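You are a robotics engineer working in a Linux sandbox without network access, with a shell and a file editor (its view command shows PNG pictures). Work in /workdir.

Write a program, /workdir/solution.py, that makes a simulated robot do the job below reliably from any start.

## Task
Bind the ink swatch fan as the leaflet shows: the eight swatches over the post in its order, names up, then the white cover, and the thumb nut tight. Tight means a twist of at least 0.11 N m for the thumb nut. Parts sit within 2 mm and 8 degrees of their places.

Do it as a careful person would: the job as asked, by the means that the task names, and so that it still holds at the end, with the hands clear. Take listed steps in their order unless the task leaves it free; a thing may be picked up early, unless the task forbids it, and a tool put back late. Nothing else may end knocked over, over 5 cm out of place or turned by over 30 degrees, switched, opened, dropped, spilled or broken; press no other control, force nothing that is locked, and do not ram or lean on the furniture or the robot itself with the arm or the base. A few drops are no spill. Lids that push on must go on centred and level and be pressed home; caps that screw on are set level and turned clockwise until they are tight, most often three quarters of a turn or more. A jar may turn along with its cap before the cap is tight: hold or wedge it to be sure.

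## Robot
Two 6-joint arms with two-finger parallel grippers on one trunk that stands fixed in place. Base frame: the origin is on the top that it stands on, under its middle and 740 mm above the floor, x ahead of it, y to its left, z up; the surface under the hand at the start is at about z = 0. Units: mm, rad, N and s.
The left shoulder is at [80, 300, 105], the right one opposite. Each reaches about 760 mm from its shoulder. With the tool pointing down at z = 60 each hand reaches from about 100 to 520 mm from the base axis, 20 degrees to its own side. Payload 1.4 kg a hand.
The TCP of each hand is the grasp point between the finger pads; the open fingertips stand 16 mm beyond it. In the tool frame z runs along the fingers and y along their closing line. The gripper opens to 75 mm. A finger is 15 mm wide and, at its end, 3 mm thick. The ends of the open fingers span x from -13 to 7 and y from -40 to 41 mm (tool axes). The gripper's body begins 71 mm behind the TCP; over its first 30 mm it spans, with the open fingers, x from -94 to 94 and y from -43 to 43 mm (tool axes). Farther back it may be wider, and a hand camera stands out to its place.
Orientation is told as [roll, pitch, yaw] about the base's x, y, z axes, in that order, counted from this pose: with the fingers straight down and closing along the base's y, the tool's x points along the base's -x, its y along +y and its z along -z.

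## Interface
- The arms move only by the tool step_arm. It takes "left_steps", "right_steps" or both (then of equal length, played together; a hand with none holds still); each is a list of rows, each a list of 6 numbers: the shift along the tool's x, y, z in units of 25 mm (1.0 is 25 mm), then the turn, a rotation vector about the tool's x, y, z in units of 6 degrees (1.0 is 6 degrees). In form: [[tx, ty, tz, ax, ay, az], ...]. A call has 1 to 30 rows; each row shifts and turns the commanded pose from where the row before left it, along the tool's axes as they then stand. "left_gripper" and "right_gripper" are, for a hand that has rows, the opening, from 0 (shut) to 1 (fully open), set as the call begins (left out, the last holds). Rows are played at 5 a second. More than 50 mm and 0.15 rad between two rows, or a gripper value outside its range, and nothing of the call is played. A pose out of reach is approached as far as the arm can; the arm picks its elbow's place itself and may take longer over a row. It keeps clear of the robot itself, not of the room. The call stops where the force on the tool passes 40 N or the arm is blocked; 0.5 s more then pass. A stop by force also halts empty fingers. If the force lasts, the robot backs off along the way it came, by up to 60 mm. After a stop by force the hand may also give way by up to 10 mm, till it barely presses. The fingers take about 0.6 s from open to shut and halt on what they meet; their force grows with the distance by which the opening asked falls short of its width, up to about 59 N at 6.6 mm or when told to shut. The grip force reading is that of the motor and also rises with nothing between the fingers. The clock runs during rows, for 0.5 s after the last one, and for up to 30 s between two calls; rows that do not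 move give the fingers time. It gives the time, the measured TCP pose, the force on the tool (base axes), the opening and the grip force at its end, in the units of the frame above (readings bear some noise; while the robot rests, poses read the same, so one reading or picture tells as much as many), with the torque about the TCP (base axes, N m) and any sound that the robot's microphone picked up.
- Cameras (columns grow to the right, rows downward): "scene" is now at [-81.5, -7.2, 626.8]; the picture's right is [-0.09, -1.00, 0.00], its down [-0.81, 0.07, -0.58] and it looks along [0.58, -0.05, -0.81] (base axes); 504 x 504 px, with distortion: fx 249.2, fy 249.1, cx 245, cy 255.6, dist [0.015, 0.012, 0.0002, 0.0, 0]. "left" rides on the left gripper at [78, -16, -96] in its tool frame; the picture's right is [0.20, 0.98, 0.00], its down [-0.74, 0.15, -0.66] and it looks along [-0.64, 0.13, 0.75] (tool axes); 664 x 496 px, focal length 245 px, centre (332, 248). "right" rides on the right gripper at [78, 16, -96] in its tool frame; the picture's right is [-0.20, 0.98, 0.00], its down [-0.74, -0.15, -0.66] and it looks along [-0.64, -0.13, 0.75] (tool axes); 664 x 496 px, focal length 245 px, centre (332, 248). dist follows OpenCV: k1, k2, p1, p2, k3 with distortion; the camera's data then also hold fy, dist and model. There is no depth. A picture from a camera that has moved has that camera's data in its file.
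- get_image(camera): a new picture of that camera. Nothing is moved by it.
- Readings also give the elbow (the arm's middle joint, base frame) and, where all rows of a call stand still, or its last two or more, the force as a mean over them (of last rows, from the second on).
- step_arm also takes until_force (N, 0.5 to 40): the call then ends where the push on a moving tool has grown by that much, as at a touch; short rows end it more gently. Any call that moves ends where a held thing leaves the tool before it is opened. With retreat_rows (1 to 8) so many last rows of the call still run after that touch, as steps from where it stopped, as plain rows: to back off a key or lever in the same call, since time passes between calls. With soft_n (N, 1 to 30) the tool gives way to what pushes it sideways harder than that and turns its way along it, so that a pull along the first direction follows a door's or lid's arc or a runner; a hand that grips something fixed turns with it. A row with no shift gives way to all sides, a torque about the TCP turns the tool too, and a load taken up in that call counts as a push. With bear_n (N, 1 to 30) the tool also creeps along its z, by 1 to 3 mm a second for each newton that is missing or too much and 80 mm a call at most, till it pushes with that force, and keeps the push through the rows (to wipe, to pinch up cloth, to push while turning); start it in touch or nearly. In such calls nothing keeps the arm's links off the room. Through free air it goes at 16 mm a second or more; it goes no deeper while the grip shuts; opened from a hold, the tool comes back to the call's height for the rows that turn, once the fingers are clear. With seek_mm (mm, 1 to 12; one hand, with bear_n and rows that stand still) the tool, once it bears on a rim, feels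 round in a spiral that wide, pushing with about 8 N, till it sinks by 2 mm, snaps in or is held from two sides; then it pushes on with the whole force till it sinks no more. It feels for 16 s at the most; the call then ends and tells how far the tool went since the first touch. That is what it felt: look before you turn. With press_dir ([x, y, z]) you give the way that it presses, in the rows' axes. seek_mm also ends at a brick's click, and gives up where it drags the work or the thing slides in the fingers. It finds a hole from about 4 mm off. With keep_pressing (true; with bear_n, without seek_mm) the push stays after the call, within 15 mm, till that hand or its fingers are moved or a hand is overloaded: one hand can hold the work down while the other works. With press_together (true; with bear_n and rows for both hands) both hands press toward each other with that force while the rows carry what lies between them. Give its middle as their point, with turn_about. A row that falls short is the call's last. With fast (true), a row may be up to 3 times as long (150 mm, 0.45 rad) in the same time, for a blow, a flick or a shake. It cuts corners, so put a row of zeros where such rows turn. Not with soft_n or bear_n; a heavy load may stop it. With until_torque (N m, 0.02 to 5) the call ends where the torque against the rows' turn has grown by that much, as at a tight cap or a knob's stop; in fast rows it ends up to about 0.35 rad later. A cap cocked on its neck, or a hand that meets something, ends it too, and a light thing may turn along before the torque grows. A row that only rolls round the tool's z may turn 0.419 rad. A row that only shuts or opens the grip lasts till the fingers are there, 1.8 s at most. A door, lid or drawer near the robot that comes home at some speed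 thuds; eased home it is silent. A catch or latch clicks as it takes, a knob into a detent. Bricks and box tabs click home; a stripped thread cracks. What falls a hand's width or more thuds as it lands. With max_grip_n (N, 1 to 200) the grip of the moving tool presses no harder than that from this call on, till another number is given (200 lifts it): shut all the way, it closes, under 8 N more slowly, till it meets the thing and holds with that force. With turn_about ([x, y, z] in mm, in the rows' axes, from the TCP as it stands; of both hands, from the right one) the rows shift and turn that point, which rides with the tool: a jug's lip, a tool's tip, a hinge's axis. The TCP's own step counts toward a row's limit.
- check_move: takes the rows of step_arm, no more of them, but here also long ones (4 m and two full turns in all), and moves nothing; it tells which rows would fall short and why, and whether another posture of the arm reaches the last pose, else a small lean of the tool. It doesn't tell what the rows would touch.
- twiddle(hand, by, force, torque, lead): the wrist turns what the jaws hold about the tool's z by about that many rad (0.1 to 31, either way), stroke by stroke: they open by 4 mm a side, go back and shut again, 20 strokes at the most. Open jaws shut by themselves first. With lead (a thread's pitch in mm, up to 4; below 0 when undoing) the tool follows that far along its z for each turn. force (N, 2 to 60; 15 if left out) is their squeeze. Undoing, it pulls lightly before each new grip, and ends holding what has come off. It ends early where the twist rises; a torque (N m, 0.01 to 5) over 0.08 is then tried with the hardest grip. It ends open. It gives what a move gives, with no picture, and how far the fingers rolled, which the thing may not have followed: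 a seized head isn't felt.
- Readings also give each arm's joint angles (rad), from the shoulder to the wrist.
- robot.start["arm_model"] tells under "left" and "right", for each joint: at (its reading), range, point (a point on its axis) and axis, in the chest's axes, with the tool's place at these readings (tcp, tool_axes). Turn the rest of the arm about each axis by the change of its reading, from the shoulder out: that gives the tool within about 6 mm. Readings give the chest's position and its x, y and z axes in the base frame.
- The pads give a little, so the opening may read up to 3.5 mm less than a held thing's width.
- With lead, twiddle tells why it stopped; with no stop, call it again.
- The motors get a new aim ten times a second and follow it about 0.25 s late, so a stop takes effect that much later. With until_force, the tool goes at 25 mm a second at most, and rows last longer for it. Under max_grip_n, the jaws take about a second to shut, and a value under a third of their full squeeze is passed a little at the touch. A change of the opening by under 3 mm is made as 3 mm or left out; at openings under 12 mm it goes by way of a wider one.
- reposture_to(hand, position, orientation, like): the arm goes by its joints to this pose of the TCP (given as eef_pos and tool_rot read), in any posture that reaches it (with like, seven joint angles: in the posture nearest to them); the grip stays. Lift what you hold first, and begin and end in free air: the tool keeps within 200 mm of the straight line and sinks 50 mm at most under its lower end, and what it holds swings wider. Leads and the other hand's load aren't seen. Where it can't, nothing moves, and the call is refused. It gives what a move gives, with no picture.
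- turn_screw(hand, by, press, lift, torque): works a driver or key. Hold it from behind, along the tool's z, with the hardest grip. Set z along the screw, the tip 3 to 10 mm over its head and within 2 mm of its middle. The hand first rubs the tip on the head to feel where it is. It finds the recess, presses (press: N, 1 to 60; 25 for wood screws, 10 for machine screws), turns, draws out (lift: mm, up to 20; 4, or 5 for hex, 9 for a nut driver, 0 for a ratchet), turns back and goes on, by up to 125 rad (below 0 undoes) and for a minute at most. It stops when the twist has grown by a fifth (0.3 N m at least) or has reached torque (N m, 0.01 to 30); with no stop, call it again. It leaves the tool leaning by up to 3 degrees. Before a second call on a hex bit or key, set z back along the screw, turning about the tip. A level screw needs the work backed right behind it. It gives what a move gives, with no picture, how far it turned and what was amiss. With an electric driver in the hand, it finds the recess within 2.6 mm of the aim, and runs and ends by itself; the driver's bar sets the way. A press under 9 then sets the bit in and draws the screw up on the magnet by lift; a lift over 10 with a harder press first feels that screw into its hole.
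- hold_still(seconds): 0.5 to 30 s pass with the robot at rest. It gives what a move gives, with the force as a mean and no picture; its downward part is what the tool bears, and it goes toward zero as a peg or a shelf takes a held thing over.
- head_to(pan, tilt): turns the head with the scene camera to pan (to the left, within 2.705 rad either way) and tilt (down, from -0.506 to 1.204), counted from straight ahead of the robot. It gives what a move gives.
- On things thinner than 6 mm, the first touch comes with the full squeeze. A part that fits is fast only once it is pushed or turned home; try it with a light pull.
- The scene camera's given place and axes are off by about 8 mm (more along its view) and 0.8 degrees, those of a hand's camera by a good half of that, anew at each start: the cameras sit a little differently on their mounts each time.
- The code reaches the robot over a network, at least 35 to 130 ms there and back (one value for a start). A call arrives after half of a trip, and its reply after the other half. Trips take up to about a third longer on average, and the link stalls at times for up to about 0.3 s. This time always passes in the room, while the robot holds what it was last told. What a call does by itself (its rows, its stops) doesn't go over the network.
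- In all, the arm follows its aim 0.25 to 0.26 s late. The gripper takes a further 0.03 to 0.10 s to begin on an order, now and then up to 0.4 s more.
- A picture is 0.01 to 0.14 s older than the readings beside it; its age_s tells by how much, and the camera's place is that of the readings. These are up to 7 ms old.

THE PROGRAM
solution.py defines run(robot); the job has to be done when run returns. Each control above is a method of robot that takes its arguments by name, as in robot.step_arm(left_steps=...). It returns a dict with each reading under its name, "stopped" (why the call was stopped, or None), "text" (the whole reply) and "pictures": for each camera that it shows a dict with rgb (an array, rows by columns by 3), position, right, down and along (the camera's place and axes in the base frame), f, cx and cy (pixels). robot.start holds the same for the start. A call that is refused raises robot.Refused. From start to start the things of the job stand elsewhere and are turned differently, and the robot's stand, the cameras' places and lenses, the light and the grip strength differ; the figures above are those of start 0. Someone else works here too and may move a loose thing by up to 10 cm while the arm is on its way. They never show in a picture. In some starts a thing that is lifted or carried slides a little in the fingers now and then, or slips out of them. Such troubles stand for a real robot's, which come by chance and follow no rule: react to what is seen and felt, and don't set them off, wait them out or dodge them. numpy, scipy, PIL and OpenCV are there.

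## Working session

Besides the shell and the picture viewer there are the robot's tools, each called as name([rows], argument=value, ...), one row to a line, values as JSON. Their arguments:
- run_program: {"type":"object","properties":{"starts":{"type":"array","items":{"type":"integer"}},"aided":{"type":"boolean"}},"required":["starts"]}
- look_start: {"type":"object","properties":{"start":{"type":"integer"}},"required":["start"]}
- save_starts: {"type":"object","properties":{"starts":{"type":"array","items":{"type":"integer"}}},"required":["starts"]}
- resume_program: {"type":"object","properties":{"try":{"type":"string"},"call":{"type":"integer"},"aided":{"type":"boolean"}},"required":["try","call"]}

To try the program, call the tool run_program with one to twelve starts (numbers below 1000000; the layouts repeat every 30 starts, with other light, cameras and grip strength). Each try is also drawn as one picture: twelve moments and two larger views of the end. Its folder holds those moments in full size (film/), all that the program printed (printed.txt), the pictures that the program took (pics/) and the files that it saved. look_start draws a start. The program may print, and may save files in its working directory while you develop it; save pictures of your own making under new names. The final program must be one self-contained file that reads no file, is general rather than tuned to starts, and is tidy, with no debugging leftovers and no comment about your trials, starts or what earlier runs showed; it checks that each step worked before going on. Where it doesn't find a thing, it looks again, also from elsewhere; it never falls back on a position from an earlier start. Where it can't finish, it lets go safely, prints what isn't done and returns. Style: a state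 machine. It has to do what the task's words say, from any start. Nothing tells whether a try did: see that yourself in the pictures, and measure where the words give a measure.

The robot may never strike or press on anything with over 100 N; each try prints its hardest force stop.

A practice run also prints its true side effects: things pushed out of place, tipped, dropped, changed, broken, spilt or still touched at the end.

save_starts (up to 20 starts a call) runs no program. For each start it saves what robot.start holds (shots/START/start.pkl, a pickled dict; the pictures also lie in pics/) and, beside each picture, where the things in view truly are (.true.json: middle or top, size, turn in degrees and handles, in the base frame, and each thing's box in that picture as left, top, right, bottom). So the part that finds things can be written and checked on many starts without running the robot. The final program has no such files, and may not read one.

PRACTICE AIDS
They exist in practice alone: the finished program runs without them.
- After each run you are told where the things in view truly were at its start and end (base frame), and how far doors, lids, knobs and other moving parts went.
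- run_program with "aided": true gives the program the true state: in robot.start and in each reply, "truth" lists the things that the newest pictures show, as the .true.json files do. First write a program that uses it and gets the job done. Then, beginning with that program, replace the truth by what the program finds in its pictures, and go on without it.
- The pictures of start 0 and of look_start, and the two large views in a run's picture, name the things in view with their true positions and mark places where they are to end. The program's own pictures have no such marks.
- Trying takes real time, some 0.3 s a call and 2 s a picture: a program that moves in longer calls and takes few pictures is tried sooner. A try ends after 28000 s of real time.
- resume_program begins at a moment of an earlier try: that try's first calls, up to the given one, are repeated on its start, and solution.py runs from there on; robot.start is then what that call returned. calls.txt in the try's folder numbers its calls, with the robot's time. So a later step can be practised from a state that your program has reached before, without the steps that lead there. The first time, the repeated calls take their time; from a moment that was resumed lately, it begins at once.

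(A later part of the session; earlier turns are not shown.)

```bash
cd /workdir; cat src/d_table.py
```

```text
# ---------------------------------------------------------------- what is on the table

PARTS = ORDER + ("nut",)
SURPRISE = floating(6, 1.5)                 # how far off a pose may be if its picture doesn't fit
ON_POST = spread(0.25, 0.25, 1, 0.2, 0.2, 0.1)
CLOSE_RANGE = 280.0
IN_HAND = spread(1.5, 0.3, 1.2, 0.5, 2, 0.5)    # a part between the pads, in the tool's axes
SLIPPED = spread(8, 0.5, 10, 8, 12, 1)
TILTED = spread(4, 4, 4, 10, 5, 4)              # a plate that rests on something, in its own axes
FOOTPRINT = grid(np.linspace(-0.48, 0.48, 13), np.linspace(-0.46, 0.46, 5), 0).reshape(-1, 3)
SLOPES = grid(0.7 * np.arange(-2, 3), 1.4 * np.arange(-2, 3), 0).reshape(-1, 3)


def pinched(held):
    """A held part's pose in the tool frame, centred between the pads and a plate squared to them."""
    frame = held.frame
    if held.name != "nut":
        side = frame[:3, 1] * np.sign(frame[1, 1])
        frame = nudge(frame, np.r_[0, 0, 0, np.cross(side, (0, 1, 0))])
    return shifted(frame, (0, -frame[1, 3], 0))


def looks_right(view, part, match, occluders=()):
    return match.agreement >= 0.6 and colour_share(view, part, occluders) > 0.5


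def refit(view, part, guesses, occluders):
    """Fit a part from several guesses at its pose and doubt: the best copy and its match, or None."""
    fits = []
    for frame, doubt in guesses:
        trial = part.at(frame, doubt)
        match_colours(view, [trial], doubt, False, occluders)
        match = fit_outlines(view, FIXED, [trial], 5, occluders)[1][part.name]
        the_other = (part.name in PALE and part.hole_known
                     and shows_print(view, trial, occluders) == (part.name == "cover"))
        if looks_right(view, trial, match, occluders) and not the_other:
            fits.append((trial, match))
            if match.agreement > 0.85 and match.count > 0.6 * len(part.shape.points):
                break
    return max(fits, key=lambda fit: fit[1].hits, default=None)


class Sighting:
    """A fit of a hand camera's pose, and of the landmarks in its view, to a picture."""

    def __init__(self, view, tool, doubt, surprise, table, occluders):
        view.carrier, self.surprise = tool, surprise
        self.things = [thing.at(thing.frame) for thing in table.landmarks()
                       if view.sees(carry(thing.frame, thing.shape.points)).sum() > 10]
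        landmarks = [thing for thing in self.things if thing.doubt is not ROUGHLY and not thing.leans]
        if surprise.any():
            match_colours(view, [thing for thing in landmarks if thing.doubt is not FIXED],
                          doubt + surprise, True, occluders)
        self.remaining, self.matches = fit_outlines(view, doubt + surprise, landmarks, 8, occluders, tool)
        self.carrier = view.carrier
        self.total = hits, count = np.sum([(0, 0)] + [(match.hits, match.count) for match in self.matches.values()], 0)
        self.share = hits / max(count, 80) - 0.03 * surprise.any()


class Table:
    """The board with its jig, the parts that lie loose and those that are bound."""

    def __init__(self, jig):
        self.place_jig(jig)
        self.loose, self.bound = {}, []
        self.nut = None         # once it is on the post
        self.scores = {}        # of the finds that await a closer look
        self.rejected = []      # finds that a closer look didn't bear out
        self.last_places = {}   # where each part was last seen or let go of

    def place_jig(self, jig):
        self.jig = flat_pose(*jig[:2, 3], BACK_TOP, yaw_of(jig))
        self.board = Thing("board", shifted(self.jig, (BOARD_TOP - BACK_TOP) * UP), lying(0.3, 0.05))
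        self.fixtures = [Thing(name, shifted(self.jig, (REST_TOP - BACK_TOP) * UP), FIXED)
                         for name in ("blocks", "bars")]
        self.back = Thing("back", self.jig, lying(0.2, 0.1))
        self.post = carry(self.jig, (HOLE_AT, 0, POST_TOP - BACK_TOP))

    @property
    def top(self):
        """The uppermost plate in the jig."""
        return self.bound[-1] if self.bound else self.back

    def solids(self):
        return [self.back, *self.bound, *self.loose.values()] + [self.nut] * bool(self.nut)

    def landmarks(self):
        return [self.board, *self.fixtures, self.top, *self.loose.values()] + [self.nut] * bool(self.nut)

    def behind_board(self, points):
        """How far points lie beyond the board's far edge, where the leaflet stands."""
        return (points - self.jig[:3, 3]) @ self.jig[:3, 1] * np.sign(self.jig[0, 1]) - BOARD_WIDTH / 2

    def heights(self, points, without=None):
        """The height of whatever stands at each point, with some room around it."""
        local = carry(inverse(self.jig), points)[..., :2]
        along, across = np.abs(local).T
        layers = [BOARD_TOP * ((along < BOARD_LENGTH / 2 + 2) & (across < BOARD_WIDTH / 2 + 2)),
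                  REST_TOP * (np.abs(local[:, None] - BARS) < BAR_SIZE / 2 + 2).all(2).any(1),
                  REST_TOP * ((np.abs(along - 55) < 12) & (across < 26)),
                  self.top.position[2] * ((along < 62) & (across < 21)),
                  POST_TOP * (np.hypot(local[:, 0] - HOLE_AT, across) < 7),
                  PIN_TOP * (np.hypot(local[:, 0] - PIN_AT[0], across - PIN_AT[1]) < 7),
                  np.clip((self.behind_board(points) - LEAFLET_GAP) / np.tan(LEAFLET_LEAN), 0, LEAFLET_HEIGHT)]
        layers += [thing.position[2] * thing.covers(points, 3)
                   for thing in self.loose.values() if thing.name != without]
        return np.max(layers, 0)

    def resting(self, name, places, yaw):
        """The poses in which a part comes to rest when it is let down at places, turned by a yaw."""
        size, spin = SHAPES[name].size, turn(yaw * UP)
        foot = FOOTPRINT * size * (0.1 if name == "nut" else 1)
        floor = self.heights((places[:, None] + foot @ spin.T).reshape(-1, 3), name).reshape(len(places), 1, -1)
        slopes = np.zeros((len(places), 1, 3))
        for step in (0.3, 0.1, 0.03):
            trials = slopes + step * SLOPES
            middles = (floor - trials @ foot.T).max(2) + 2 * (trials ** 2).sum(2)
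            slopes = np.take_along_axis(trials, middles.argmin(1)[:, None, None], 1)
        tops = (floor - slopes @ foot.T).max((1, 2)) + size[2]
        tilts = turn(np.cross(np.arctan(slopes[:, 0]), UP))
        return np.array([pose((*place[:2], top), spin @ tilt) for place, top, tilt in zip(places, tops, tilts)])

    def settle(self, part):
        """Level a part that lies level on the table, the board, its bars or the stack; tells whether it does."""
        floors = np.r_[0, BOARD_TOP, REST_TOP, self.heights(part.position[None], part.name)] + part.shape.size[2]
        floor = floors[np.abs(floors - part.position[2]).argmin()]
        lean, gap = (10, 4) if part.name == "nut" else (2.5, 1.5)
        level = tilt_of(part.frame) < np.radians(lean) and abs(floor - part.position[2]) < gap
        if level:
            part.frame = flat_pose(*part.position[:2], floor, yaw_of(part.frame))
        return level

    def find_missing(self, view):
        """Search a picture for the parts that aren't bound and whose places aren't known."""
        for name in sorted(PARTS[len(self.bound):], key=lambda name: name in PALE):
            if name in self.loose and self.loose[name].doubt is not ROUGHLY:
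                continue
            middle, reach = self.jig[:2, 3] - (48, 0), (222, 430)
            if name in self.last_places:
                middle, reach = self.last_places[name], (170, 170)
            height = (BOARD_TOP if name == "nut" else REST_TOP) + SHAPES[name].size[2]
            points = grid(*(np.arange(at - span, at + span, CELL) for at, span in zip(middle, reach)), height)
            taken = ([thing for thing in self.solids() if thing.name != name]
                     + [thing for thing in self.rejected if thing.name == name])
            score, frame = search_plane(view, name, points, taken)
            log("find", name, round(score, 2), frame[:2, 3])
            if score > self.scores.get(name, 0.3):
                self.scores[name] = score
                self.loose[name] = Thing(name, frame, ROUGHLY)

    def guesses(self, view, part):
        """The likeliest poses, with their doubts, at which a part may have come to rest near its place."""
        places = part.position + grid(*[np.arange(-70, 71, 10.0)] * 2, 0).reshape(-1, 3)
        turns = np.radians([0] if part.name == "nut" else np.arange(-45, 46, 7.5))
        frames = np.vstack([self.resting(part.name, places, yaw_of(part.frame) + by) for by in turns])
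        scores = rate_poses(view, part, frames)
        ends = frames[:, None, :3, 3] + np.array([[-50], [50]]) * frames[:, None, :3, 0]
        for _ in range(4):
            best = scores.argmax()
            scores[(np.linalg.norm(ends - ends[best], axis=2) < 15).all(1)] = -np.inf
            if tilt_of(frames[best]) < 0.01:
                yield frames[best], lying(5, 4)
            if part.name != "nut":
                yield frames[best], in_axes(frames[best], TILTED)

    def let_go(self, part):
        """Note that a part has left the fingers at a pose, and so lies about under that."""
        frame, = self.resting(part.name, part.position[None], yaw_of(part.frame))
        self.loose[part.name] = part.at(frame, ROUGHLY)
        self.last_places[part.name] = part.position

    def doubt(self, name):
        if name in self.loose:
            self.loose[name].doubt = ROUGHLY

    def reject(self, name):
        self.scores.pop(name, None)
        if name in self.loose:
            self.rejected.append(self.loose.pop(name))

    def swap_pale(self):
        """The grey swatch and the cover have been taken for each other."""
        places = [self.loose.pop(name, None) for name in PALE]
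        for name, place in zip(PALE[::-1], places):
            self.last_places.pop(name, None)
            if place and name in PARTS[len(self.bound):]:
                self.loose[name] = Thing(name, place.frame, ROUGHLY)
                self.scores[name] = 1.0

    def scene_view(self, picture):
        """A later scene picture, lined up on the board."""
        view = View(picture)
        view.balance(self.board, self.solids())
        fit_outlines(view, floating(8, 0.8), [self.board.at(self.board.frame)], 8, self.solids())
        return view

    def accept(self, view, seat):
        """Count a part as bound if a picture shows it at its place."""
        is_nut = seat.name == "nut"
        seen = seat.at(shifted(seat.frame, 5 * is_nut * UP), ON_POST if is_nut else lying(1, 1))
        _, matches = fit_outlines(view, FIXED, [seen], 5)
        shift, turned = np.split(twist_between(seat.frame, seen.frame), 2)
        log("accept", matches[seat.name].hits, matches[seat.name].count, colour_share(view, seen), is_nut or shows_print(view, seen), shift, np.degrees(turned))
        match = matches[seat.name]
        if not (match.hits > 0.5 * max(match.count, 50) and colour_share(view, seen) > (0.5 if is_nut else 0.85)
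                and np.linalg.norm(shift[:2]) < 2.5 and abs(turned[2]) < np.radians(4)):
            return False
        if is_nut:
            self.nut = seen
            return True
        if shows_print(view, seen) != (seat.name != "cover"):
            return False
        # A plate that is perched on the post or a pin leaves the outline of the one under it in view.
        rival = refit(view, seat, self.guesses(view, seat), ())
        log("rival", rival and (rival[1].hits, round(np.abs(rival[0].corners() - seen.corners()).max(), 1)))
        if rival and rival[1].hits > match.hits + 10 and np.abs(rival[0].corners() - seen.corners()).max() > 9:
            return False
        seat.frame = flat_pose(*seen.position[:2], seat.position[2], yaw_of(seen.frame))
        self.bound.append(seat)
        return True

    def observe(self, arm):
        """Take a hand picture and fit to it the load, the arm's error and the things in view."""
        view = arm.view()
        doubt = arm.error.advance(arm.joints)
        view.carrier = arm.tool
        view.balance(self.board, self.solids() + arm.loads)
        if arm.held:
            self.fit_load(arm, view)
        occluders = self.solids() + arm.loads
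        fits = []
        for surprise in (0 * SURPRISE, SURPRISE):
            fits.append(Sighting(view, arm.tool, doubt, surprise, self, occluders))
            if fits[-1].share > 0.9:
                break
        best = max(fits, key=lambda fit: fit.share)
        view.carrier = best.carrier
        view.debug = dict(total=best.total, matches=best.matches, innovation=twist_between(arm.tool, view.carrier), tries=len(fits), things=best.things, joints=arm.joints, twist=twist_between(arm.read_pose, view.carrier), remaining=best.remaining, doubt=doubt, holes={})
        if best.share < 0.5:
            return view
        view.seen.add("table")
        arm.error.learn(twist_between(arm.read_pose, view.carrier), doubt, best.surprise, best.remaining)
        for thing in best.things:
            match = best.matches.get(thing.name, Match(thing.shape))
            if self.nut and thing.name == "nut" and looks_right(view, thing, match):
                self.nut.frame = flat_pose(*self.post[:2], thing.position[2], 0)
                view.seen.add("nut")
            elif thing.name in self.loose and np.linalg.norm(thing.position - view.eye) < CLOSE_RANGE:
                self.update(view, thing, match, occluders)
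        if "mixed up" in view.seen:
            self.swap_pale()
        return view

    def update(self, view, part, match, occluders):
        """Take in what a picture shows at a loose part's place."""
        stored = self.loose[part.name]
        if not looks_right(view, part, match, occluders):
            in_view = find_edges(view, stored, 1, () if stored.doubt is ROUGHLY else occluders)[0]
            if len(in_view) < 0.5 * stored.shape.rim.sum() or stored.shape.ends[in_view].sum() < 10:
                return
            part, match = refit(view, stored, self.guesses(view, stored), occluders) or (None, None)
            log("refit", stored.name, part and (match.hits, match.count, tw(twist_between(stored.frame, part.frame))))
        self.scores.pop(stored.name, None)
        if part:
            part.doubt = CLOSELY if self.settle(part) else ASKEW
        if stored.name != "nut":
            if part:
                self.read_face(view, part, occluders)
        elif not (part and part.doubt is CLOSELY):
            part = self.leaning_nut(view, stored) if len(self.bound) == len(ORDER) else None
        if not part:
            return self.doubt(stored.name)
        self.loose[part.name] = part
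        view.seen.add(part.name)
        if part.hole_known:
            self.last_places[part.name] = part.position

    def leaning_nut(self, view, nut):
        """A stand-in for a nut that shows its colour but doesn't lie level; None if it isn't there."""
        middle = brass_patch(view, nut.position - NUT_HEAD / 2 * UP)
        if middle is None:
            return None
        ring = np.pad(round_edge(0, NUT_RADIUS + 3, 1, 36)[0], ((0, 0), (0, 1)))
        for _ in range(2):
            heights = self.heights(middle + ring, "nut")
            if not nut.leans:
                sight = middle - view.eye
                middle = view.eye + sight * (heights.min() + NUT_RADIUS - view.eye[2]) / sight[2]
        slope = (heights - heights.mean()) @ ring
        return nut.at(flat_pose(*middle + NUT_HEAD / 2 * UP, np.arctan2(slope[1], slope[0])), LEANING)

    @staticmethod
    def read_face(view, plate, occluders):
        """Make sure that a swatch shows its name and the cover none, and weigh up the hole's end."""
        printed = shows_print(view, plate, occluders)
        view.debug["holes"][plate.name] = (printed, round(float(hole_evidence(view, plate, occluders)), 2))
        if plate.hole_known or printed == (plate.name != "cover"):
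            clue = plate.hole_clue + hole_evidence(view, plate, occluders)
            plate.hole_clue = min(abs(clue), 1.0)
            if clue < 0:
                plate.frame = plate.frame @ HALF_TURN
        elif plate.name in PALE and printed == (plate.name == "cover"):
            view.seen.add("mixed up")

    @staticmethod
    def fit_load(arm, view):
        """Fit the held part, which may have slid or tipped between the pads."""
        close, tool = view.with_fingers(), view.carrier
        if arm.held.leans:
            if brass_patch(close, carry(tool @ arm.held.frame, -NUT_HEAD / 2 * UP)) is not None:
                view.seen.add("load")
            return

        def fit(frame, doubt, reach):
            load = arm.held.at(frame, doubt)
            return load, fit_outlines(close, FIXED, [load], reach)[1][load.name]

        for slipped in (False, True):
            guess = arm.held.at(tool @ (arm.held.frame if slipped else pinched(arm.held)))
            doubt = in_axes(tool, IN_HAND)
            if slipped:
                slip = in_axes(tool if guess.name == "nut" else guess.frame, SLIPPED)
                match_colours(close, [guess], slip, False)
                doubt = doubt + slip / 9
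            load, match = fit(guess.frame, doubt, 5)
            if not match.shows_bore:
                # A plate's end has an upper and a lower edge; the hole tells which one was matched.
                for other in [fit(load.frame @ pose((along, 0, 0)), doubt, 2) for along in (-2.5, 2.5)]:
                    if other[1].shows_bore and other[1].hits > match.hits - 4:
                        load, match = other
            view.load_match = match.hits, match.count, bool(match.shows_bore), round(float(colour_share(close, load)), 2)
            if looks_right(close, load, match):
                arm.held.frame = inverse(close.carrier) @ load.frame
                view.seen.add("load")
                return


def survey(picture):
    """Map the table from a scene picture; None if the jig isn't in it."""
    view = View(picture)
    ahead = grid(np.arange(260.0, 380.0, 8), np.arange(-100.0, 100.0, 8), BOARD_TOP).reshape(-1, 3)
    view.board_colour = lit_colour(view.sample(view.project(ahead)))
    score, frame = search_plane(view, "back", grid(np.arange(140, 500, CELL), np.arange(-260, 260, CELL), BACK_TOP))
    if score < 0.3:
        return None
    back = Thing("back", frame, lying(3, 3))
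    fit_outlines(view, FIXED, [back], 2)
    table = Table(back.frame)
    view.balance(table.board, [back])
    table.find_missing(view)
    for part in table.loose.values():
        part.doubt = lying(3, 3)
        fit_outlines(view, FIXED, [part], 3, table.solids())
    board = table.board.at(table.board.frame, lying(4, 2))
    parts = [thing.at(thing.frame, lying(5, 3)) for thing in table.loose.values()]
    things = [board, back, *parts]
    _, matches = fit_outlines(view, spread(0.02, 0.02, 12, 0.6, 0.6, 0.01), things, 5, things)
    table.place_jig(board.frame)
    for part in parts:
        part.doubt = ABOUT if part.name != "nut" and matches[part.name].agreement > 0.7 else ROUGHLY
        table.loose[part.name] = part
    return table
```

```bash
cd /workdir; cat src/e_plan.py; cat dev/e_drop.py; cat dev/shim.py
```

```text
# ---------------------------------------------------------------- planning

TRAVEL_HEIGHT = 63.0        # of the fingertips and the load, over the post
THREADING_HOLD = 40.0       # where along a plate it is held for threading: beside its hole
PLAY, TIGHT_PLAY = 14.0, 7.0    # by how much the fingers open beyond a part
CRAMPED = 0.05              # what counts as the margin of a grasp with little room beside the fingers
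DRAGGING_OPENING, DRAG = 12.0, 35.0
OPEN_BOARD = np.array([-80.0, 0.0])     # the free place before the jig, counted from it
PITCHES = np.radians([0, -8, -15, -22, -29])
NUT_PITCHES = np.radians([0, -4, -8, -12])
CARRYING_PITCHES = np.radians([0, -15, -29, 15, 29])
ALL_ROUND = np.radians(np.arange(0, 360, 15))
FINGER_ENDS = np.array([(x, y, 16.0) for x in (-4.2, 7) for y in (-20, 20)])


def clear_opening(name, play=PLAY):
    return grip_width(name) + play


@functools.lru_cache(maxsize=None)
def gripper_points(width, opening):
    """Points on the gripper's underside, from shut on a width to an opening."""
    fingers = [(x, side * y, z) for z in np.arange(16, -63, -6.0) for side in (1, -1)
               for x in np.linspace(-4.2 - 0.9 * (16 - z), 7 + 0.1 * (16 - z), 2 + int((16 - z) / 8))
               for y in (width / 2 + 1, opening / 2 + 3 + 0.25 * (16 - z))]
    body = grid(np.linspace(-98, 98, 17), np.linspace(-66, 66, 12), -60).reshape(-1, 3)
    return np.vstack([fingers, body])


def raised(tool, held=None):
    """The pose lifted to the height at which the hand travels."""
    points = carry(tool, FINGER_ENDS if held is None else np.vstack([FINGER_ENDS, held.corners()]))
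    return shifted(tool, max(TRAVEL_HEIGHT - points[:, 2].min(), 0) * UP)


def setting_down(held, place):
    """The tool's pose that holds a part just over its place on the board, with the fingers' ends level."""
    tool = place @ inverse(pinched(held))
    lowest = min(carry(tool, FINGER_ENDS)[:, 2].min() - 1, carry(tool, held.corners())[:, 2].min())
    return shifted(tool, max(BOARD_TOP - lowest, 0) * UP)


class Grasp:
    """A way for an arm to hold a part; yaw, pitch and the place along it are in the part's frame.

    A level grasp shuts the fingers on a level line, though the plate's sides lie at different heights.
    """

    def __init__(self, arm, yaw, pitch, along, play=PLAY, level=False):
        self.arm, self.pitch, self.along, self.play, self.level = arm, pitch, along, play, level
        self.key = (arm.side, yaw, pitch, along, play, level)
        self.spin = turn(yaw * UP) @ turn((0, pitch, 0)) @ TOOL_DOWN

    def seen_as(self, part):
        """The frame in which the grasp is made: the part's, or that levelled to its lower side."""
        roll = roll_of(part.frame) * self.level
        return part.frame @ pose(rotation=turn((-roll, 0, 0))) @ pose(-abs(np.sin(roll)) * PLATE_WIDTH / 2 * UP)

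    def tool(self, part):
        """The tool's pose on a part, with the fingers' ends a little past its middle."""
        middle = NUT_HEAD / 2 if part.name == "nut" else thickness(part.name) / 2
        return self.seen_as(part) @ pose((self.along, 0, -middle) - self.spin @ (TIP - 3.2 * UP), self.spin)


class Planner:
    """Chooses how to take a part and, if need be, where to lay it out for a better hold."""

    def __init__(self, table, arms):
        self.table, self.arms = table, arms
        self.setbacks = collections.Counter()       # by part and grasp

    def reach_down(self, grasp, part):
        """The tool's pose for a grasp, as deep as what lies under the part lets the fingers go.

        Also gives the room that is left under the fingers' ends; below 0 if they stand short.
        """
        tool = grasp.tool(part)
        ends = carry(tool, FINGER_ENDS * (1, grip_width(part.name) / PLATE_WIDTH, 1))
        room = (ends[:, 2] - self.table.heights(ends, part.name)).min()
        return shifted(tool, max(-room, 0) * UP), room

    def clear(self, tool, name, opening=None):
        """Whether the hand touches nothing at a pose, but for the named part."""
        opening = opening or clear_opening(name)
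        points = carry(tool, gripper_points(min(grip_width(name), opening), opening))
        return (points[:, 2] > self.table.heights(points, name) - 1.5).all()

    def lookout(self, point, variant):
        """An arm and a pose from which its camera sees a point; each variant gives another view."""
        jig, options = self.table.jig, []
        limits = np.array([BOARD_LENGTH / 2 + 30, BOARD_WIDTH / 2, 0])
        on_board = np.clip(carry(inverse(jig), point), -limits, limits)
        for share, arm, back, pitch in itertools.product((1, 0.8, 0.6), self.arms, (0, 50, 100), PITCHES):
            point = np.r_[carry(jig, share * on_board)[:2], (105, 80, 130)[variant]]
            tool = shifted(arm.pointing(point, pitch, (0, 0.9, -0.9)[variant]), back * arm.pointing(point)[:3, 0])
            margin = arm.solve(tool)[1]
            score = min(margin, 0.2) + 0.2 * pitch - 0.001 * back + 1e-5 * arm.outside * point[1]
            options.append(((margin > 0.02 and self.clear(tool, "red"), share, score), arm, tool))
        return max(options, key=lambda option: option[0])[1:]

    def around_post(self, arm, pitch, roll, height):
        """The tool's pose with the fingertips at a height on the post's axis, turned about that by a roll."""
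        tips = np.r_[self.table.post[:2], height]
        return pose(tips, turn(roll * UP) @ arm.pointing(tips, pitch)[:3, :3]) @ pose(-TIP)

    def roll_range(self, grasp):
        """The least and the greatest roll that a hand can take with the nut on the post."""
        def furthest(rolls):
            free = [grasp.arm.solve(self.around_post(grasp.arm, grasp.pitch, roll, POST_TOP))[1] > 0.08
                    for roll in rolls]
            return rolls[max(np.argmin(free + [False]) - 1, 0)]

        return [furthest(side * np.arange(0.6, 1.85, 0.1)) for side in (-1, 1)]

    def freedom(self, grasp, part):
        """The arm's margin to its limits at and over a grasp; below 0 if the hand would collide."""
        margin = grasp.arm.solve(grasp.tool(part))[1]
        if margin < 0:
            return margin
        tool = self.reach_down(grasp, part)[0]
        hold = -carry(inverse(grasp.seen_as(part)) @ tool, FINGER_ENDS)[:, 2].min()
        opening = clear_opening(part.name, grasp.play)
        if hold < 0.5 * part.shape.side or not self.clear(tool, part.name, opening):
            return -1.0
        if not self.clear(tool, part.name, opening + 8):
            margin = min(margin, CRAMPED)
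        return min(margin, grasp.arm.solve(raised(tool))[1])

    def seat(self, name):
        """A part at its place in the jig."""
        base = self.table.jig @ pose((HOLE_AT * (name == "nut"), 0, 0))
        top = self.table.top.position[2] + SHAPES[name].size[2]
        return Thing(name, flat_pose(*base[:2, 3], top, yaw_of(base)), lying(0.6, 0.6), 1.0)

    def threading_grasps(self, name):
        """Holds that keep the hole in the camera's view, with their margins at the post."""
        seat = self.seat(name)
        if name == "nut":
            for pitch in NUT_PITCHES:
                margins = {arm: min(arm.solve(self.around_post(arm, pitch, roll, height))[1]
                                    for roll in (-0.8, 0, 0.8) for height in (PIN_TOP, TRAVEL_HEIGHT + 5))
                           for arm in self.arms}
                if max(margins.values()) > 0.1:
                    break
            return [(margins[arm], Grasp(arm, yaw, pitch, 0)) for arm in self.arms for yaw in ALL_ROUND]
        grasps = [Grasp(arm, np.pi, pitch, THREADING_HOLD) for arm in self.arms for pitch in PITCHES]
        rated = [(min(grasp.arm.solve(tool)[1] for tool in (grasp.tool(seat), raised(grasp.tool(seat)))),
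                  grasp) for grasp in grasps]
        return [(margin, grasp) for margin, grasp in rated if margin > 0]

    def best(self, rated_grasps, part, least):
        """The grasp that suits a part best, of those with a margin of at least `least`."""
        best_score, best_grasp = -np.inf, None
        for margin, grasp in rated_grasps:
            if margin >= least:
                margin = min(margin, self.freedom(grasp, part))
            score = (min(margin, 0.25) - 0.25 * abs(grasp.pitch) - 0.001 * abs(grasp.along)
                     + 0.02 * grasp.play - 0.02 * grasp.level - 0.05 * self.setbacks[part.name, grasp.key])
            if margin >= least and score > best_score:
                best_score, best_grasp = score, grasp
        return best_grasp

    def free_places(self, name):
        """Poses at which a part can lie on the bare board, those nearest the jig first."""
        jig, (length, width, height) = self.table.jig, SHAPES[name].size
        outline = grid(np.linspace(-length / 2 - 3, length / 2 + 3, 11),
                       np.linspace(-width / 2 - 6, width / 2 + 6, 5), 0).reshape(-1, 3)
        inner = (np.abs(outline[:, :2]) < (0.45 * length, 0.45 * width)).all(1)
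        centres = carry(jig, grid(np.arange(-140, 141, 20.0), np.arange(-110, 111, 10.0), 0)).reshape(-1, 3)
        places = []
        for yaw in yaw_of(jig) + ALL_ROUND:
            points = centres[:, None] + outline @ turn(yaw * UP).T
            heights = self.table.heights(points.reshape(-1, 3), name).reshape(len(centres), -1)
            free = (heights <= BOARD_TOP).all(1) & (heights[:, inner] == BOARD_TOP).all(1)
            places += [flat_pose(*centre[:2], BOARD_TOP + height, yaw) for centre in centres[free]]
        return sorted(places, key=lambda place: np.linalg.norm(place[:2, 3] - jig[:2, 3] - OPEN_BOARD))

    def place_for(self, arm):
        """A free place where an arm can lay down its load as it holds it, or None."""
        for place in self.free_places(arm.held.name):
            tool = setting_down(arm.held, place)
            if arm.solve(tool)[1] > 0.1 and self.clear(tool, arm.held.name):
                return place
        return None

    def plan(self, part, in_the_way=False):
        """A grasp and where to lay the part out, or None for straight to the post; else None."""
        threading = self.threading_grasps(part.name)
        yaws = ALL_ROUND if part.name == "nut" and not part.leans else (0, np.pi)
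        holds = [0] if part.name == "nut" else (0, -20, 20, -35, 35, -49, 49)
        levels = (False, True) if abs(roll_of(part.frame)) > np.radians(4) else (False,)
        carrying = [Grasp(*choice) for choice in itertools.product(
            self.arms, yaws, CARRYING_PITCHES, holds, (PLAY, TIGHT_PLAY), levels)]
        carrying = [(self.freedom(grasp, part), grasp) for grasp in carrying]
        for least in (0.15, 0.08, 0.03):
            grasp = not (part.leans or in_the_way) and self.best(threading, part, least)
            if grasp:
                return grasp, None
            if any(max([0] + [margin for margin, _ in rated]) < least for rated in (threading, carrying)):
                continue
            for place in self.free_places(part.name):
                laid = part.at(place)
                grasp = self.best(threading, laid, least) and self.best(carrying, laid, least)
                if grasp:
                    return grasp, place
        return None

    def make_room(self, part):
        """The name of a neighbour that keeps a part from being taken, and a plan to move it; or None."""
        loose = self.table.loose
        outline = carry(part.frame, part.shape.points)
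        for other in [thing for thing in loose.values() if thing is not part and thing.covers(outline, 25).any()]:
            del loose[other.name]
            helps = self.plan(part)
            loose[other.name] = other
            plan = helps and self.plan(other, in_the_way=True)
            if plan:
                return other.name, plan
        return None

    def drag(self, part):
        """A way to drag a part by its top out of a place where it can't be taken: (arm, from, to), or None."""
        outline = carry(part.frame, part.shape.points[part.shape.rim] * (0.9, 0.8, 1) - part.shape.size[2] * UP)
        before = np.maximum(self.table.heights(outline, part.name), outline[:, 2])
        options = []
        for index, heading in enumerate(ALL_ROUND[::2]):
            shift = DRAG * turn((yaw_of(part.frame) + heading) * UP)[:, 0]
            shares = np.linspace(0, 1, 8)
            if any((self.table.heights(outline + share * shift, part.name) > before + 1).any() for share in shares):
                continue
            inwards = -np.linalg.norm((part.position + shift - self.table.jig[:3, 3])[:2] - OPEN_BOARD) / 500
            for arm, pitch, roll in itertools.product(self.arms, PITCHES[::2], (0, 0.9, -0.9)):
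                start = arm.pointing(part.position, pitch, roll) @ pose(-TIP)
                start = shifted(start, (part.position[2] - carry(start, FINGER_ENDS)[:, 2].min()) * UP)
                end = shifted(start, shift)
                margin = min(arm.solve(tool)[1] for tool in (raised(start), start, end))
                if margin > 0.05 and all(self.clear(shifted(start, share * shift), part.name, DRAGGING_OPENING)
                                         for share in shares):
                    score = min(margin, 0.2) + 0.2 * pitch + inwards - 0.1 * self.setbacks[part.name, index]
                    options.append((score, index, arm, start, end))
        if not options:
            return None
        _, index, *choice = max(options, key=lambda option: option[0])
        self.setbacks[part.name, index] += 1
        return choice
def inject(job,seed,span=50,names=PARTS):
    rnd=np.random.default_rng(seed); due={n:int(rnd.integers(2,span)) for n in names}
    play=Arm.play
    def patched(self,frames,opening=None,**options):
        name=self.held and self.held.name
        if name in due and opening is None and self.holds() and not job.table.nut:
            k=due[name]
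            if k>=len(frames): due[name]-=len(frames)
            else:
                del due[name]
                if k: play(self,frames[:k])
                log('DROP',name,self.loads[0].position-job.table.jig[:3,3]*(1,1,0),round(np.degrees(yaw_of(self.loads[0].frame))))
                play(self,frames[k:k+2]+frames[k:k+2][-1:],grip_width(name)+5)
                play(self,[self.command]*3,0)
                self.command=self.command
                raise Interrupted('test drop')
        play(self,frames,opening,**options)
    Arm.play=patched
def experiment(robot):
    job=Job(robot); inject(job,int(abs(robot.start['left_eef_pos'][2])*1000+abs(robot.start['right_eef_pos'][0])*10)+SEED)
    drive(job,job.survey)
SEED=2


# ---- development only
import pickle, time, os, traceback
np.set_printoptions(suppress=True, linewidth=220, precision=2)
def tw(t): return np.r_[t[:3], np.degrees(t[3:])].round(1)
class Rec:
    def __init__(s, robot): s.r=robot; s.start=robot.start; s.Refused=robot.Refused; s.calls=[]; s.n=0; s.t=0
    def __getattr__(s, name):
        def f(**kw):
            r=getattr(s.r,name)(**kw); s.n+=1; s.t=r.get('time_s',s.t)
            s.calls.append((name,kw,{**r,'pictures':{c:{k:v for k,v in p.items() if k!='rgb'} for c,p in r.get('pictures',{}).items()}}))
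            if r.get('stopped'): log('STOPPED',name,r['stopped'])
            if name not in('step_arm','get_image') or any(k in kw for k in('bear_n','until_force','until_torque')): log('TEXT',name,[l for l in r['text'].split('\n') if not l.startswith(('left_','right_','chest','head','time'))])
            for k in r:
                if 'sound' in k and r[k]: log('SOUND',r[k])
            return r
        return f
REC=None; FIX=[]
_print=print
def print(*a): _print(*a); log('PRINT',*a)
LOG=[]
def log(*a): LOG.append(' '.join(str(x) for x in (f'[{REC.n} {REC.t:.0f}s]',*a))); open('log.txt','a').write(LOG[-1]+'\n')
_observe=Table.observe
def observe(self,arm,*a,**k):
    v=_observe(self,arm,*a,**k); d=v.debug
    FIX.append((arm.side,d['joints'],d['twist'],d['remaining'],d['total'],REC.n))
    log('   see',arm.side[0],tw(d['innovation']),f"n{d['tries']}",d['total'],' '.join(f'{n[:3]}{m.hits}/{m.count}' for n,m in d['matches'].items()),getattr(v,'load_match',''),d['holes'] or '')
    im=v.rgb*(0.6+0.4*v.clear[...,None]); im=cv2.resize(im[:340],None,fx=2,fy=2,interpolation=cv2.INTER_CUBIC).clip(0,255).astype(np.uint8).copy()
    for t in d['things']+([arm.held.at(v.carrier@arm.held.frame)] if arm.held else []):
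        for p in v.project(carry(t.frame,t.shape.points)):
            if np.abs(p).max()<2000: cv2.circle(im,tuple(((p+.5)*2-.5).round().astype(int)),1,(0,255,255),-1)
    os.makedirs('o',exist_ok=True); cv2.imwrite(f'o/{REC.n:03d}.jpg',im[...,::-1],[cv2.IMWRITE_JPEG_QUALITY,88])
    return v
Table.observe=observe
class _P(pickle.Pickler):
    def persistent_id(s,o):
        if o is REC: return 'REC'
        if isinstance(o,(type,np.ndarray)):
            for k,v in globals().items():
                if v is o and (isinstance(o,np.ndarray) or o.__module__==Job.__module__): return k
        for k,v in SHAPES.items():
            if v is o: return 'S:'+k
class _U(pickle.Unpickler):
    def persistent_load(s,k): return SHAPES[k[2:]] if k.startswith('S:') else globals()[k]
def save_job(job,state):
    os.makedirs('s',exist_ok=True)
    for a in job.arms: a.reply={k:v for k,v in a.reply.items() if k!='pictures'}
    with open(f's/{REC.n:03d}_{state}.pkl','wb') as f: _P(f).dump(job)
def load_job(path):
    import glob
    path=glob.glob('/workdir/runs/'+path)[0]; REC.n=int(os.path.basename(path)[:3])
    return _U(open(path,'rb')).load()
def drive(job,state,stop=None):
    while state:
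        if stop and stop(job,state): return state
        save_job(job,state.__name__); log('STATE',state.__name__,job.name if job.table else '')
        state=job.step(state)
    save_job(job,"end")
def _run(robot):
    job=Job(robot); drive(job,job.survey)
def run(robot):
    global REC
    REC=Rec(robot); t0=time.time()
    try: (experiment if 'experiment' in globals() else _run)(REC)
    except Exception as e: log(traceback.format_exc()); _print('CRASH',repr(e))
    _print('real',round(time.time()-t0),'cpu',round(time.process_time()))
    pickle.dump((robot.start,REC.calls,FIX),open('log.pkl','wb'))
```

```bash
cd /workdir; cat src/b_vision.py
```

```text
# ---------------------------------------------------------------- pictures

PALM_ROW = 330      # below this row a hand camera sees its own gripper


def colour_features(rgb, board):
    logs = np.log((rgb + 12.0) / (board + 12.0))
    return np.stack([logs.mean(-1), logs[..., 0] - logs[..., 1], logs[..., 1] - logs[..., 2]], -1)


def mismatch(features, name):
    """How far colour features are from a part's, in light or in shade: a squared distance."""
    brightness, *hue = COLOURS[name]
    hue_spread = 0.2 if name == "back" else 0.05 + 0.2 * np.hypot(*hue)
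    light_spread = 0.6 if name == "nut" else 0.35
    return (((features[..., 0] - brightness) / light_spread) ** 2
            + ((features[..., 1:] - hue) ** 2).sum(-1) / hue_spread ** 2)


def likeness(features, name):
    return np.exp(-0.5 * mismatch(features, name)).astype(np.float32)


def lit_colour(colours):
    brightness = colours.sum(1)
    return np.median(colours[brightness >= np.percentile(brightness, 30)], 0)


def camera_frame(picture):
    axes = np.c_[picture["right"], picture["down"], picture["along"]]
    return pose(picture["position"], square_up(axes))


class View:
    """A picture with its camera, which rides at `mount` on the pose `carrier`."""

    def __init__(self, picture, carrier=None, mount=None):
        self.rgb = picture["rgb"].astype(np.float32)
        self.focal = np.array([picture["f"], picture.get("fy", picture["f"])])
        self.centre = np.array([picture["cx"], picture["cy"]]) - 0.5
        self.distortion = picture.get("dist")
        self.carrier = camera_frame(picture) if carrier is None else carrier
        self.mount = np.eye(4) if mount is None else mount
        self.clear = np.ones(self.rgb.shape[:2], np.float32)
        self.seen = set()       # what has been recognised in it
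        self.board_colour = np.percentile(self.rgb[:len(self.rgb) // 2], 70, axis=(0, 1))

    @property
    def camera(self):
        return self.carrier @ self.mount

    @property
    def eye(self):
        return self.camera[:3, 3]

    def pixels(self, local):
        """Pixels of points in the camera's frame; those behind it land far outside."""
        depth = local[..., 2:]
        xy = np.where(depth > 5, local[..., :2] / np.maximum(depth, 5), 9.0)
        if self.distortion is not None:
            k1, k2, p1, p2, k3 = self.distortion
            x, y = xy[..., :1], xy[..., 1:]
            r2 = x * x + y * y
            xy = xy * (1 + k1 * r2 + k2 * r2 ** 2 + k3 * r2 ** 3) + np.concatenate(
                [2 * p1 * x * y + p2 * (r2 + 2 * x * x), p1 * (r2 + 2 * y * y) + 2 * p2 * x * y], -1)
        return xy * self.focal + self.centre

    def project(self, points):
        return self.pixels(carry(inverse(self.camera), points))

    def project_nudged(self, points, twists):
        """Pixels of the points for each of many twists of the carrier."""
        pivot = self.carrier[:3, 3]
        return self.project((points - pivot - twists[:, None, :3]) @ turn(twists[:, 3:]) + pivot)

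    def sample(self, pixels, image=None):
        image = self.rgb if image is None else image
        flat = np.clip(pixels, -1e4, 1e4).astype(np.float32).reshape(-1, pixels.shape[-2], 2)
        values = cv2.remap(image, flat[..., 0], flat[..., 1], cv2.INTER_LINEAR, borderValue=0)
        return values.reshape(pixels.shape[:-1] + image.shape[2:])

    def sees(self, points):
        return self.sample(self.project(points), self.clear) > 0.99

    def features(self, points):
        return colour_features(self.sample(self.project(points)), self.board_colour)

    def mask_gripper(self, opening):
        hulls = [[(x, s * (opening / 2 + y), z) for z, xs, ys in (
            (16, (-4, 7), (0, 3)), (-62, (-70, 12), (0, 23))) for x in xs for y in ys]
            for s in (1, -1)]
        for hull in hulls:
            pixels = self.pixels(carry(inverse(self.mount), hull))
            cv2.fillConvexPoly(self.clear, cv2.convexHull(pixels.round().astype(np.int32)), 0.0)
        self.clear[PALM_ROW:] = 0
        self.clear = cv2.erode(self.clear, np.ones((7, 7), np.uint8))

    def with_fingers(self):
        """A copy in which only the gripper's body is masked."""
        other = copy.copy(self)
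        other.clear = np.ones_like(self.clear)
        other.clear[PALM_ROW:] = 0
        return other

    def balance(self, board, things):
        """Take the board's colour from where it lies bare."""
        points = carry(board.frame, grid(np.arange(-296, 297, 8.0), np.arange(-128, 129, 8.0), 0))
        points = points.reshape(-1, 3)
        bare = self.sees(points)
        for thing in things:
            if thing.shape.size:
                bare &= ~thing.covers(points, 10) & ~thing.hides(self.eye, points, 6)
        if bare.sum() > 20:
            colours = self.sample(self.project(points[bare]))
            self.board_colour = lit_colour(colours)
            unclipped = colours[colours.max(1) < 250]
            if self.board_colour.max() >= 250 and len(unclipped) > 20:
                hue = lit_colour(unclipped)
                self.board_colour = hue * (self.board_colour / hue).max()


# ---------------------------------------------------------------- fitting outlines

class Match:
    """How well an outline fits a picture, from its points that are in view and that lie on an edge."""

    def __init__(self, shape, in_view=(), hits=()):
        in_view, hits = np.array(in_view, int), np.array(hits, int)
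        self.hits, self.count = len(hits), len(in_view)
        self.shows_bore = (~shape.rim[hits]).sum() >= 10
        # The ends count on their own, as only they or the hole fix an outline lengthwise.
        lengthwise = 0.1 + shape.ends[hits].sum() / max(shape.ends[in_view].sum(), 10)
        self.agreement = min(self.hits / max(self.count, 40), max(lengthwise, 0.7 * self.shows_bore))


def hidden(view, points, owner, occluders, margin):
    """Which points of a thing are hidden by other things."""
    result = np.zeros(points.shape[:-1], bool)
    for other in occluders:
        if other.name != owner.name and other.shape.size:
            result |= other.hides(view.eye, points, margin)
    return result


def find_edges(view, thing, reach, occluders):
    """Look along the normals of a thing's outline for the edges in the picture.

    Returns the outline's indices, the pixels found, the normals in the picture, which of them
    were in view and which showed an edge.
    """
    shape, frame = thing.shape, thing.frame
    points, normals = carry(frame, shape.points), shape.normals @ frame[:3, :3].T
    index = np.flatnonzero(view.sees(points) & view.sees(points + 2 * normals)
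                           & ~hidden(view, points, thing, occluders, 1.5)
                           & (shape.rim | thing.hole_known))
    if not len(index):
        return index, np.zeros((0, 2)), np.zeros((0, 2)), np.zeros(0, bool)
    points, normals = points[index], normals[index]
    top = view.project(points)
    along = view.project(points + 0.2 * np.cross(frame[:3, 2], normals)) - top
    along /= np.linalg.norm(along, axis=1, keepdims=True) + 1e-9
    across = along[:, ::-1] * (1, -1)
    across *= np.sign(((view.project(points + 0.2 * normals) - top) * across).sum(1))[:, None]
    side = ((view.project(points - shape.side * frame[:3, 2]) - top) * across).sum(1)
    side = np.where(shape.rim[index], np.maximum(side, 0), 0)
    steps = np.arange(-reach - 1.5, reach + 1.6, 0.5)

    def profile(offset):
        line = top[:, None] + (steps + offset[:, None])[..., None] * across[:, None]
        return sum(view.sample(line + k * along[:, None]) for k in (-0.8, 0, 0.8)) / 3

    def slope(colours):
        return np.sqrt(np.linalg.norm(colours[:, 4:-1] - colours[:, 1:-4], axis=2))

    upper = profile(np.zeros(len(top)))
    strength = (slope(upper) + slope(profile(side))) / 2
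    offsets = (steps[4:-1] + steps[1:-4]) / 2
    inside = likeness(colour_features(upper[:, :-5], view.board_colour), thing.name)
    inside = cv2.dilate(inside, np.array([[1, 1, 1, 0, 0]], np.uint8))
    score = strength * (0.4 + inside) * np.exp(-0.25 * (offsets / reach) ** 2)
    rows, best = np.arange(len(top)), np.clip(score.argmax(1), 1, len(offsets) - 2)
    for _ in range(2):
        climb = np.stack([strength[rows, best + k] for k in (-1, 0, 1)]).argmax(0) - 1
        best = np.clip(best + climb, 1, len(offsets) - 2)
    a, b, c = (strength[rows, best + k] for k in (-1, 0, 1))
    offset = offsets[best] + 0.5 * np.clip(0.5 * (a - c) / np.minimum(a - 2 * b + c, -1e-6), -1, 1)
    found = (b > 2.6) & (b >= a) & (b >= c)
    return index, top + offset[:, None] * across, across, found


def edge_terms(view, thing, edges):
    """Residuals in pixels, the outline's points, and each residual's slope by its point."""
    index, pixels, across, found = edges
    points = carry(thing.frame, thing.shape.points[index[found]])
    local = carry(inverse(view.camera), points)
    normal = across[found]
    residuals = ((view.pixels(local) - pixels[found]) * normal).sum(1)
    slope = np.c_[normal, -(normal * local[:, :2]).sum(1) / local[:, 2]]
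    return residuals, points, slope * (view.focal[0] / local[:, 2:]) @ view.camera[:3, :3].T


def fit_outlines(view, doubt, things, reach, occluders=(), expected=None):
    """Move the camera and the things, each within its doubt, till the outlines match.

    The camera's doubt is about the carrier pose `expected`, or else about its present one.
    Returns its remaining doubt and, by name, each thing's Match.
    """
    size = 6 * (len(things) + 1)
    prior = np.zeros((size, size))
    for k, covariance in enumerate([doubt] + [thing.doubt for thing in things]):
        prior[6 * k:6 * k + 6, 6 * k:6 * k + 6] = np.linalg.inv(covariance)
    origins = [view.carrier if expected is None else expected] + [thing.frame for thing in things]
    state = np.r_[twist_between(origins[0], view.carrier), np.zeros(size - 6)]
    for span in [r for r in (12, 8, 5, 3) if r <= reach] + [2, 1.5]:
        edges = [find_edges(view, thing, span, occluders) for thing in things]
        for scale in (span / 2, span / 3, span / 4):
            normal, gradient, matches = prior.copy(), prior @ state, {}
            for k, (thing, found) in enumerate(zip(things, edges), 1):
                residuals, points, slope = edge_terms(view, thing, found)
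                jacobian = np.c_[-slope, -np.cross(points - view.carrier[:3, 3], slope),
                                 slope, np.cross(points - thing.position, slope)]
                weights = 2.0 / (1 + (residuals / scale) ** 2) ** 1.5
                columns = np.r_[0:6, 6 * k:6 * k + 6]
                normal[np.ix_(columns, columns)] += jacobian.T @ (jacobian * weights[:, None])
                gradient[columns] += jacobian.T @ (weights * residuals)
                matches[thing.name] = Match(thing.shape, found[0], found[0][found[3]][np.abs(residuals) < 0.7])
            state -= np.linalg.solve(normal, gradient)
            view.carrier = nudge(origins[0], state[:6])
            for k, thing in enumerate(things, 1):
                thing.frame = nudge(origins[k], state[6 * k:6 * k + 6])
    return np.linalg.inv(normal)[:6, :6], matches


def random_search(score, doubt, blurs):
    """The twist with the best score within a doubt, sought in ever sharper pictures."""
    random = np.random.default_rng(0)
    mean, covariance, stiffness = np.zeros(6), 1.5 * doubt, np.linalg.inv(doubt)
    for blur in blurs:
        twists = mean + random.standard_normal((700, 6)) @ np.linalg.cholesky(covariance).T
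        scores = score(twists, blur) - 0.3 * ((twists @ stiffness) * twists).sum(1)
        elite = twists[np.argsort(-scores)[:35]]
        mean, covariance = elite.mean(0), 1.5 * np.cov(elite.T) + 0.0002 * doubt
    return mean


def match_colours(view, things, doubt, move_camera, occluders=()):
    """Move the camera, or else the one thing, so that outlines enclose their colours."""
    features = colour_features(view.rgb, view.board_colour)
    probes = []
    for thing in things:
        rim = np.flatnonzero(thing.shape.rim)[::3]
        points, normals = thing.shape.points[rim], thing.shape.normals[rim]
        points = carry(thing.frame, np.r_[points - 3 * normals, points + 4 * normals])
        weights = np.repeat([1.0, -0.8], len(rim)) * ~hidden(view, points, thing, occluders, 2)
        probes.append((points, weights, likeness(features, thing.name) * view.clear))

    def pixels(points, twists):
        if move_camera:
            return view.project_nudged(points, twists)
        pivot = things[0].position
        return view.project((points - pivot) @ turn(-twists[:, 3:]) + pivot + twists[:, None, :3])

    def score(twists, blur):
        return sum(view.sample(pixels(points, twists), cv2.GaussianBlur(image, (0, 0), blur)) @ weights
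                   for points, weights, image in probes)

    twist = random_search(score, doubt, (7, 5, 4, 3, 2, 1.5, 1))
    if move_camera:
        view.carrier = nudge(view.carrier, twist)
    else:
        things[0].frame = nudge(things[0].frame, twist)


def rate_poses(view, part, frames):
    """For many poses of a part, how well its outline encloses its colour and lies on edges."""
    rim = np.flatnonzero(part.shape.rim)[::3]
    features = cv2.GaussianBlur(colour_features(view.rgb, view.board_colour), (0, 0), 1.5)

    def probe(outwards):
        points = part.shape.points[rim] + outwards * part.shape.normals[rim]
        pixels = view.project(points @ frames[:, :3, :3].transpose(0, 2, 1) + frames[:, None, :3, 3])
        found, clear = view.sample(pixels, features), view.sample(pixels, view.clear)
        return found, clear, clear * likeness(found, part.name)

    (inner, _, inside), (outer, clear, outside) = probe(-5), probe(5)
    contrast = clear * np.minimum(np.linalg.norm(inner - outer, axis=2) / 0.2, 1)
    return (inside * (1 + contrast) - 0.8 * outside).mean(1)


def measure_mount(picture, mount):
    """A hand camera's twist about the fingertips from its nominal mount, with the hand wide open."""
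    view = View(picture, pose(TIP), pose(-TIP) @ mount)
    points, normals = [], []
    for side in (1, -1):
        rim = FINGER_RIM * (1, side, 1)
        for start, end in zip(rim, rim[1:]):
            count = int(np.linalg.norm(end - start) / 0.7)
            points.append(start + (np.arange(count)[:, None] + 0.5) / count * (end - start))
            normal = side * (view.project(end) - view.project(start))[::-1] * (-1, 1)
            normals.append(np.tile(normal / np.linalg.norm(normal), (count, 1)))
    points, normals = np.vstack(points), np.vstack(normals)
    brightness = view.rgb.max(2)
    finger_level = np.percentile(brightness[255:300, 190:470], 25)

    def score(twists, blur):
        pixels, step = view.project_nudged(points, twists), max(blur, 1.0)
        soft = cv2.GaussianBlur(view.rgb, (0, 0), blur)
        inner, outer = (view.sample(pixels + s * step * normals, soft) for s in (-1, 1))
        level = view.sample(pixels - (step + 1) * normals, brightness) / finger_level
        contrast = np.sqrt(np.linalg.norm(outer - inner, axis=2)) * (outer.max(2) > inner.max(2))
        return (contrast / (1 + (level / 2.5) ** 4)).sum(1) / 3

    return random_search(score, floating(5, 0.4), (4, 3, 2.5, 2, 1.5, 1, 0.7, 0.5, 0.5))


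def visible(view, points, thing, occluders):
    return view.sees(points) & ~hidden(view, points, thing, occluders, 1)


def colour_share(view, thing, occluders=()):
    """The share of a thing's top face whose colour fits the thing better than it fits others."""
    rim = thing.shape.rim
    points = carry(thing.frame, thing.shape.points[rim] - 4 * thing.shape.normals[rim])
    features = view.features(points)[visible(view, points, thing, occluders)]
    if len(features) < 12:
        return 0.0
    alike = PALE + ("board",) if thing.name in PALE else (thing.name,)
    rivals = [mismatch(features, name) for name in ORDER + ("board",) if name not in alike]
    return (np.min([mismatch(features, name) for name in alike], 0) < np.min(rivals, 0)).mean()


def brass_patch(view, middle):
    """The middle of a nut-sized yellow patch near a point, as far from the eye as that; or None."""
    sight = (middle - view.eye) / np.linalg.norm(middle - view.eye)
    across = np.cross(sight, UP) / np.linalg.norm(sight[:2])
    square = grid(*[np.arange(-18.0, 19)] * 2, 0)[..., :2]
    disc = square[np.linalg.norm(square, axis=2) < 18] @ np.array([across, np.cross(sight, across)])
    for _ in range(5):
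        points = middle + disc
        yellowness = view.features(points)[:, 2] * view.sees(points)
        ground, peak = np.percentile(yellowness, (50, 90))
        patch = points[yellowness >= (ground + peak) / 2]
        middle = patch.mean(0)
    log('brass', round(peak - ground, 2), len(patch), middle)
    return middle if peak - ground > 0.25 and 180 < len(patch) < 480 else None


def shows_print(view, plate, occluders=()):
    """Whether a plate shows lettering along its middle; None if the picture doesn't tell."""
    points = carry(plate.frame, grid(np.arange(-24, 25, 1.0), np.arange(-4, 5, 1.0), 0))
    seen = visible(view, points.reshape(-1, 3), plate, occluders).reshape(points.shape[:2])
    seen = seen[4:] & seen[:-4]
    if seen.mean() < 0.5:
        return None
    brightness = view.features(points)[..., 0]
    contrast = np.percentile(np.abs(brightness[4:] + brightness[:-4] - 2 * brightness[2:-2])[seen], 80)
    return None if 0.15 < contrast < 0.25 else bool(contrast > 0.2)


def hole_evidence(view, plate, occluders):
    """Above 0 if the plate's +x end shows a clean hole or its other end shows none."""
    rings = np.pad([round_edge(0, radius, 1, 24)[0] for radius in (1.7, 5.5, 8)], ((0, 0), (0, 0), (0, 1)))
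    shifts = np.arange(-12, 13, 1.5)
    faintness = 4.0 if plate.name == "grey" else 1.0    # the board hardly shows through that one's hole

    def evidence(x):
        points = carry(plate.frame, rings.reshape(-1, 3) + np.outer(x + shifts, (1, 0, 0))[:, None])
        seen = visible(view, points, plate, occluders).all(1)
        features = view.features(points)
        contrast = np.linalg.norm(features - np.median(features[:, 24:], 1, keepdims=True), axis=2)
        clean = np.percentile(contrast[:, :24], 25, 1) - 1.5 * np.percentile(contrast[:, 24:], 90, 1)
        best = faintness * clean[seen].max(initial=0)
        return best if best > 0.15 else -0.2 * seen.all() / faintness

    return evidence(HOLE_AT) - evidence(-HOLE_AT)


# ---------------------------------------------------------------- searching a plane

CELL = 2.0


def search_plane(view, name, points, taken=()):
    """The best place for a part on a level grid of points: (score from 0 to 1, pose).

    The places of the things taken count only where the part's colour lies on top of them.
    """
    features = view.features(points)
    image = likeness(features, name) * view.sees(points)
    for thing in taken:
        image *= ~thing.covers(points, 2) | (mismatch(features, thing.name) > mismatch(features, name) + 6)
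    span = np.arange(-72, 73, CELL)
    u, v = np.meshgrid(span, span, indexing="ij")
    best = (-1.0, None)
    for yaw in [0.0] if name == "nut" else np.radians(np.arange(0, 180, 5)):
        if name == "nut":
            outside = np.hypot(u, v) - NUT_RADIUS
        else:
            along, across = u * np.cos(yaw) + v * np.sin(yaw), v * np.cos(yaw) - u * np.sin(yaw)
            outside = np.maximum(np.abs(along) - PLATE_LENGTH / 2, np.abs(across) - PLATE_WIDTH / 2)
        inner, ring = (outside < -1) & (outside > -10), (outside > 3) & (outside < 10)
        kernel = (inner / inner.sum() - ring / ring.sum()).astype(np.float32)
        scores = cv2.filter2D(image, -1, kernel, borderType=cv2.BORDER_REPLICATE)
        i, j = np.unravel_index(scores.argmax(), scores.shape)
        if scores[i, j] > best[0]:
            best = float(scores[i, j]), flat_pose(*points[i, j], yaw)
    return best
```

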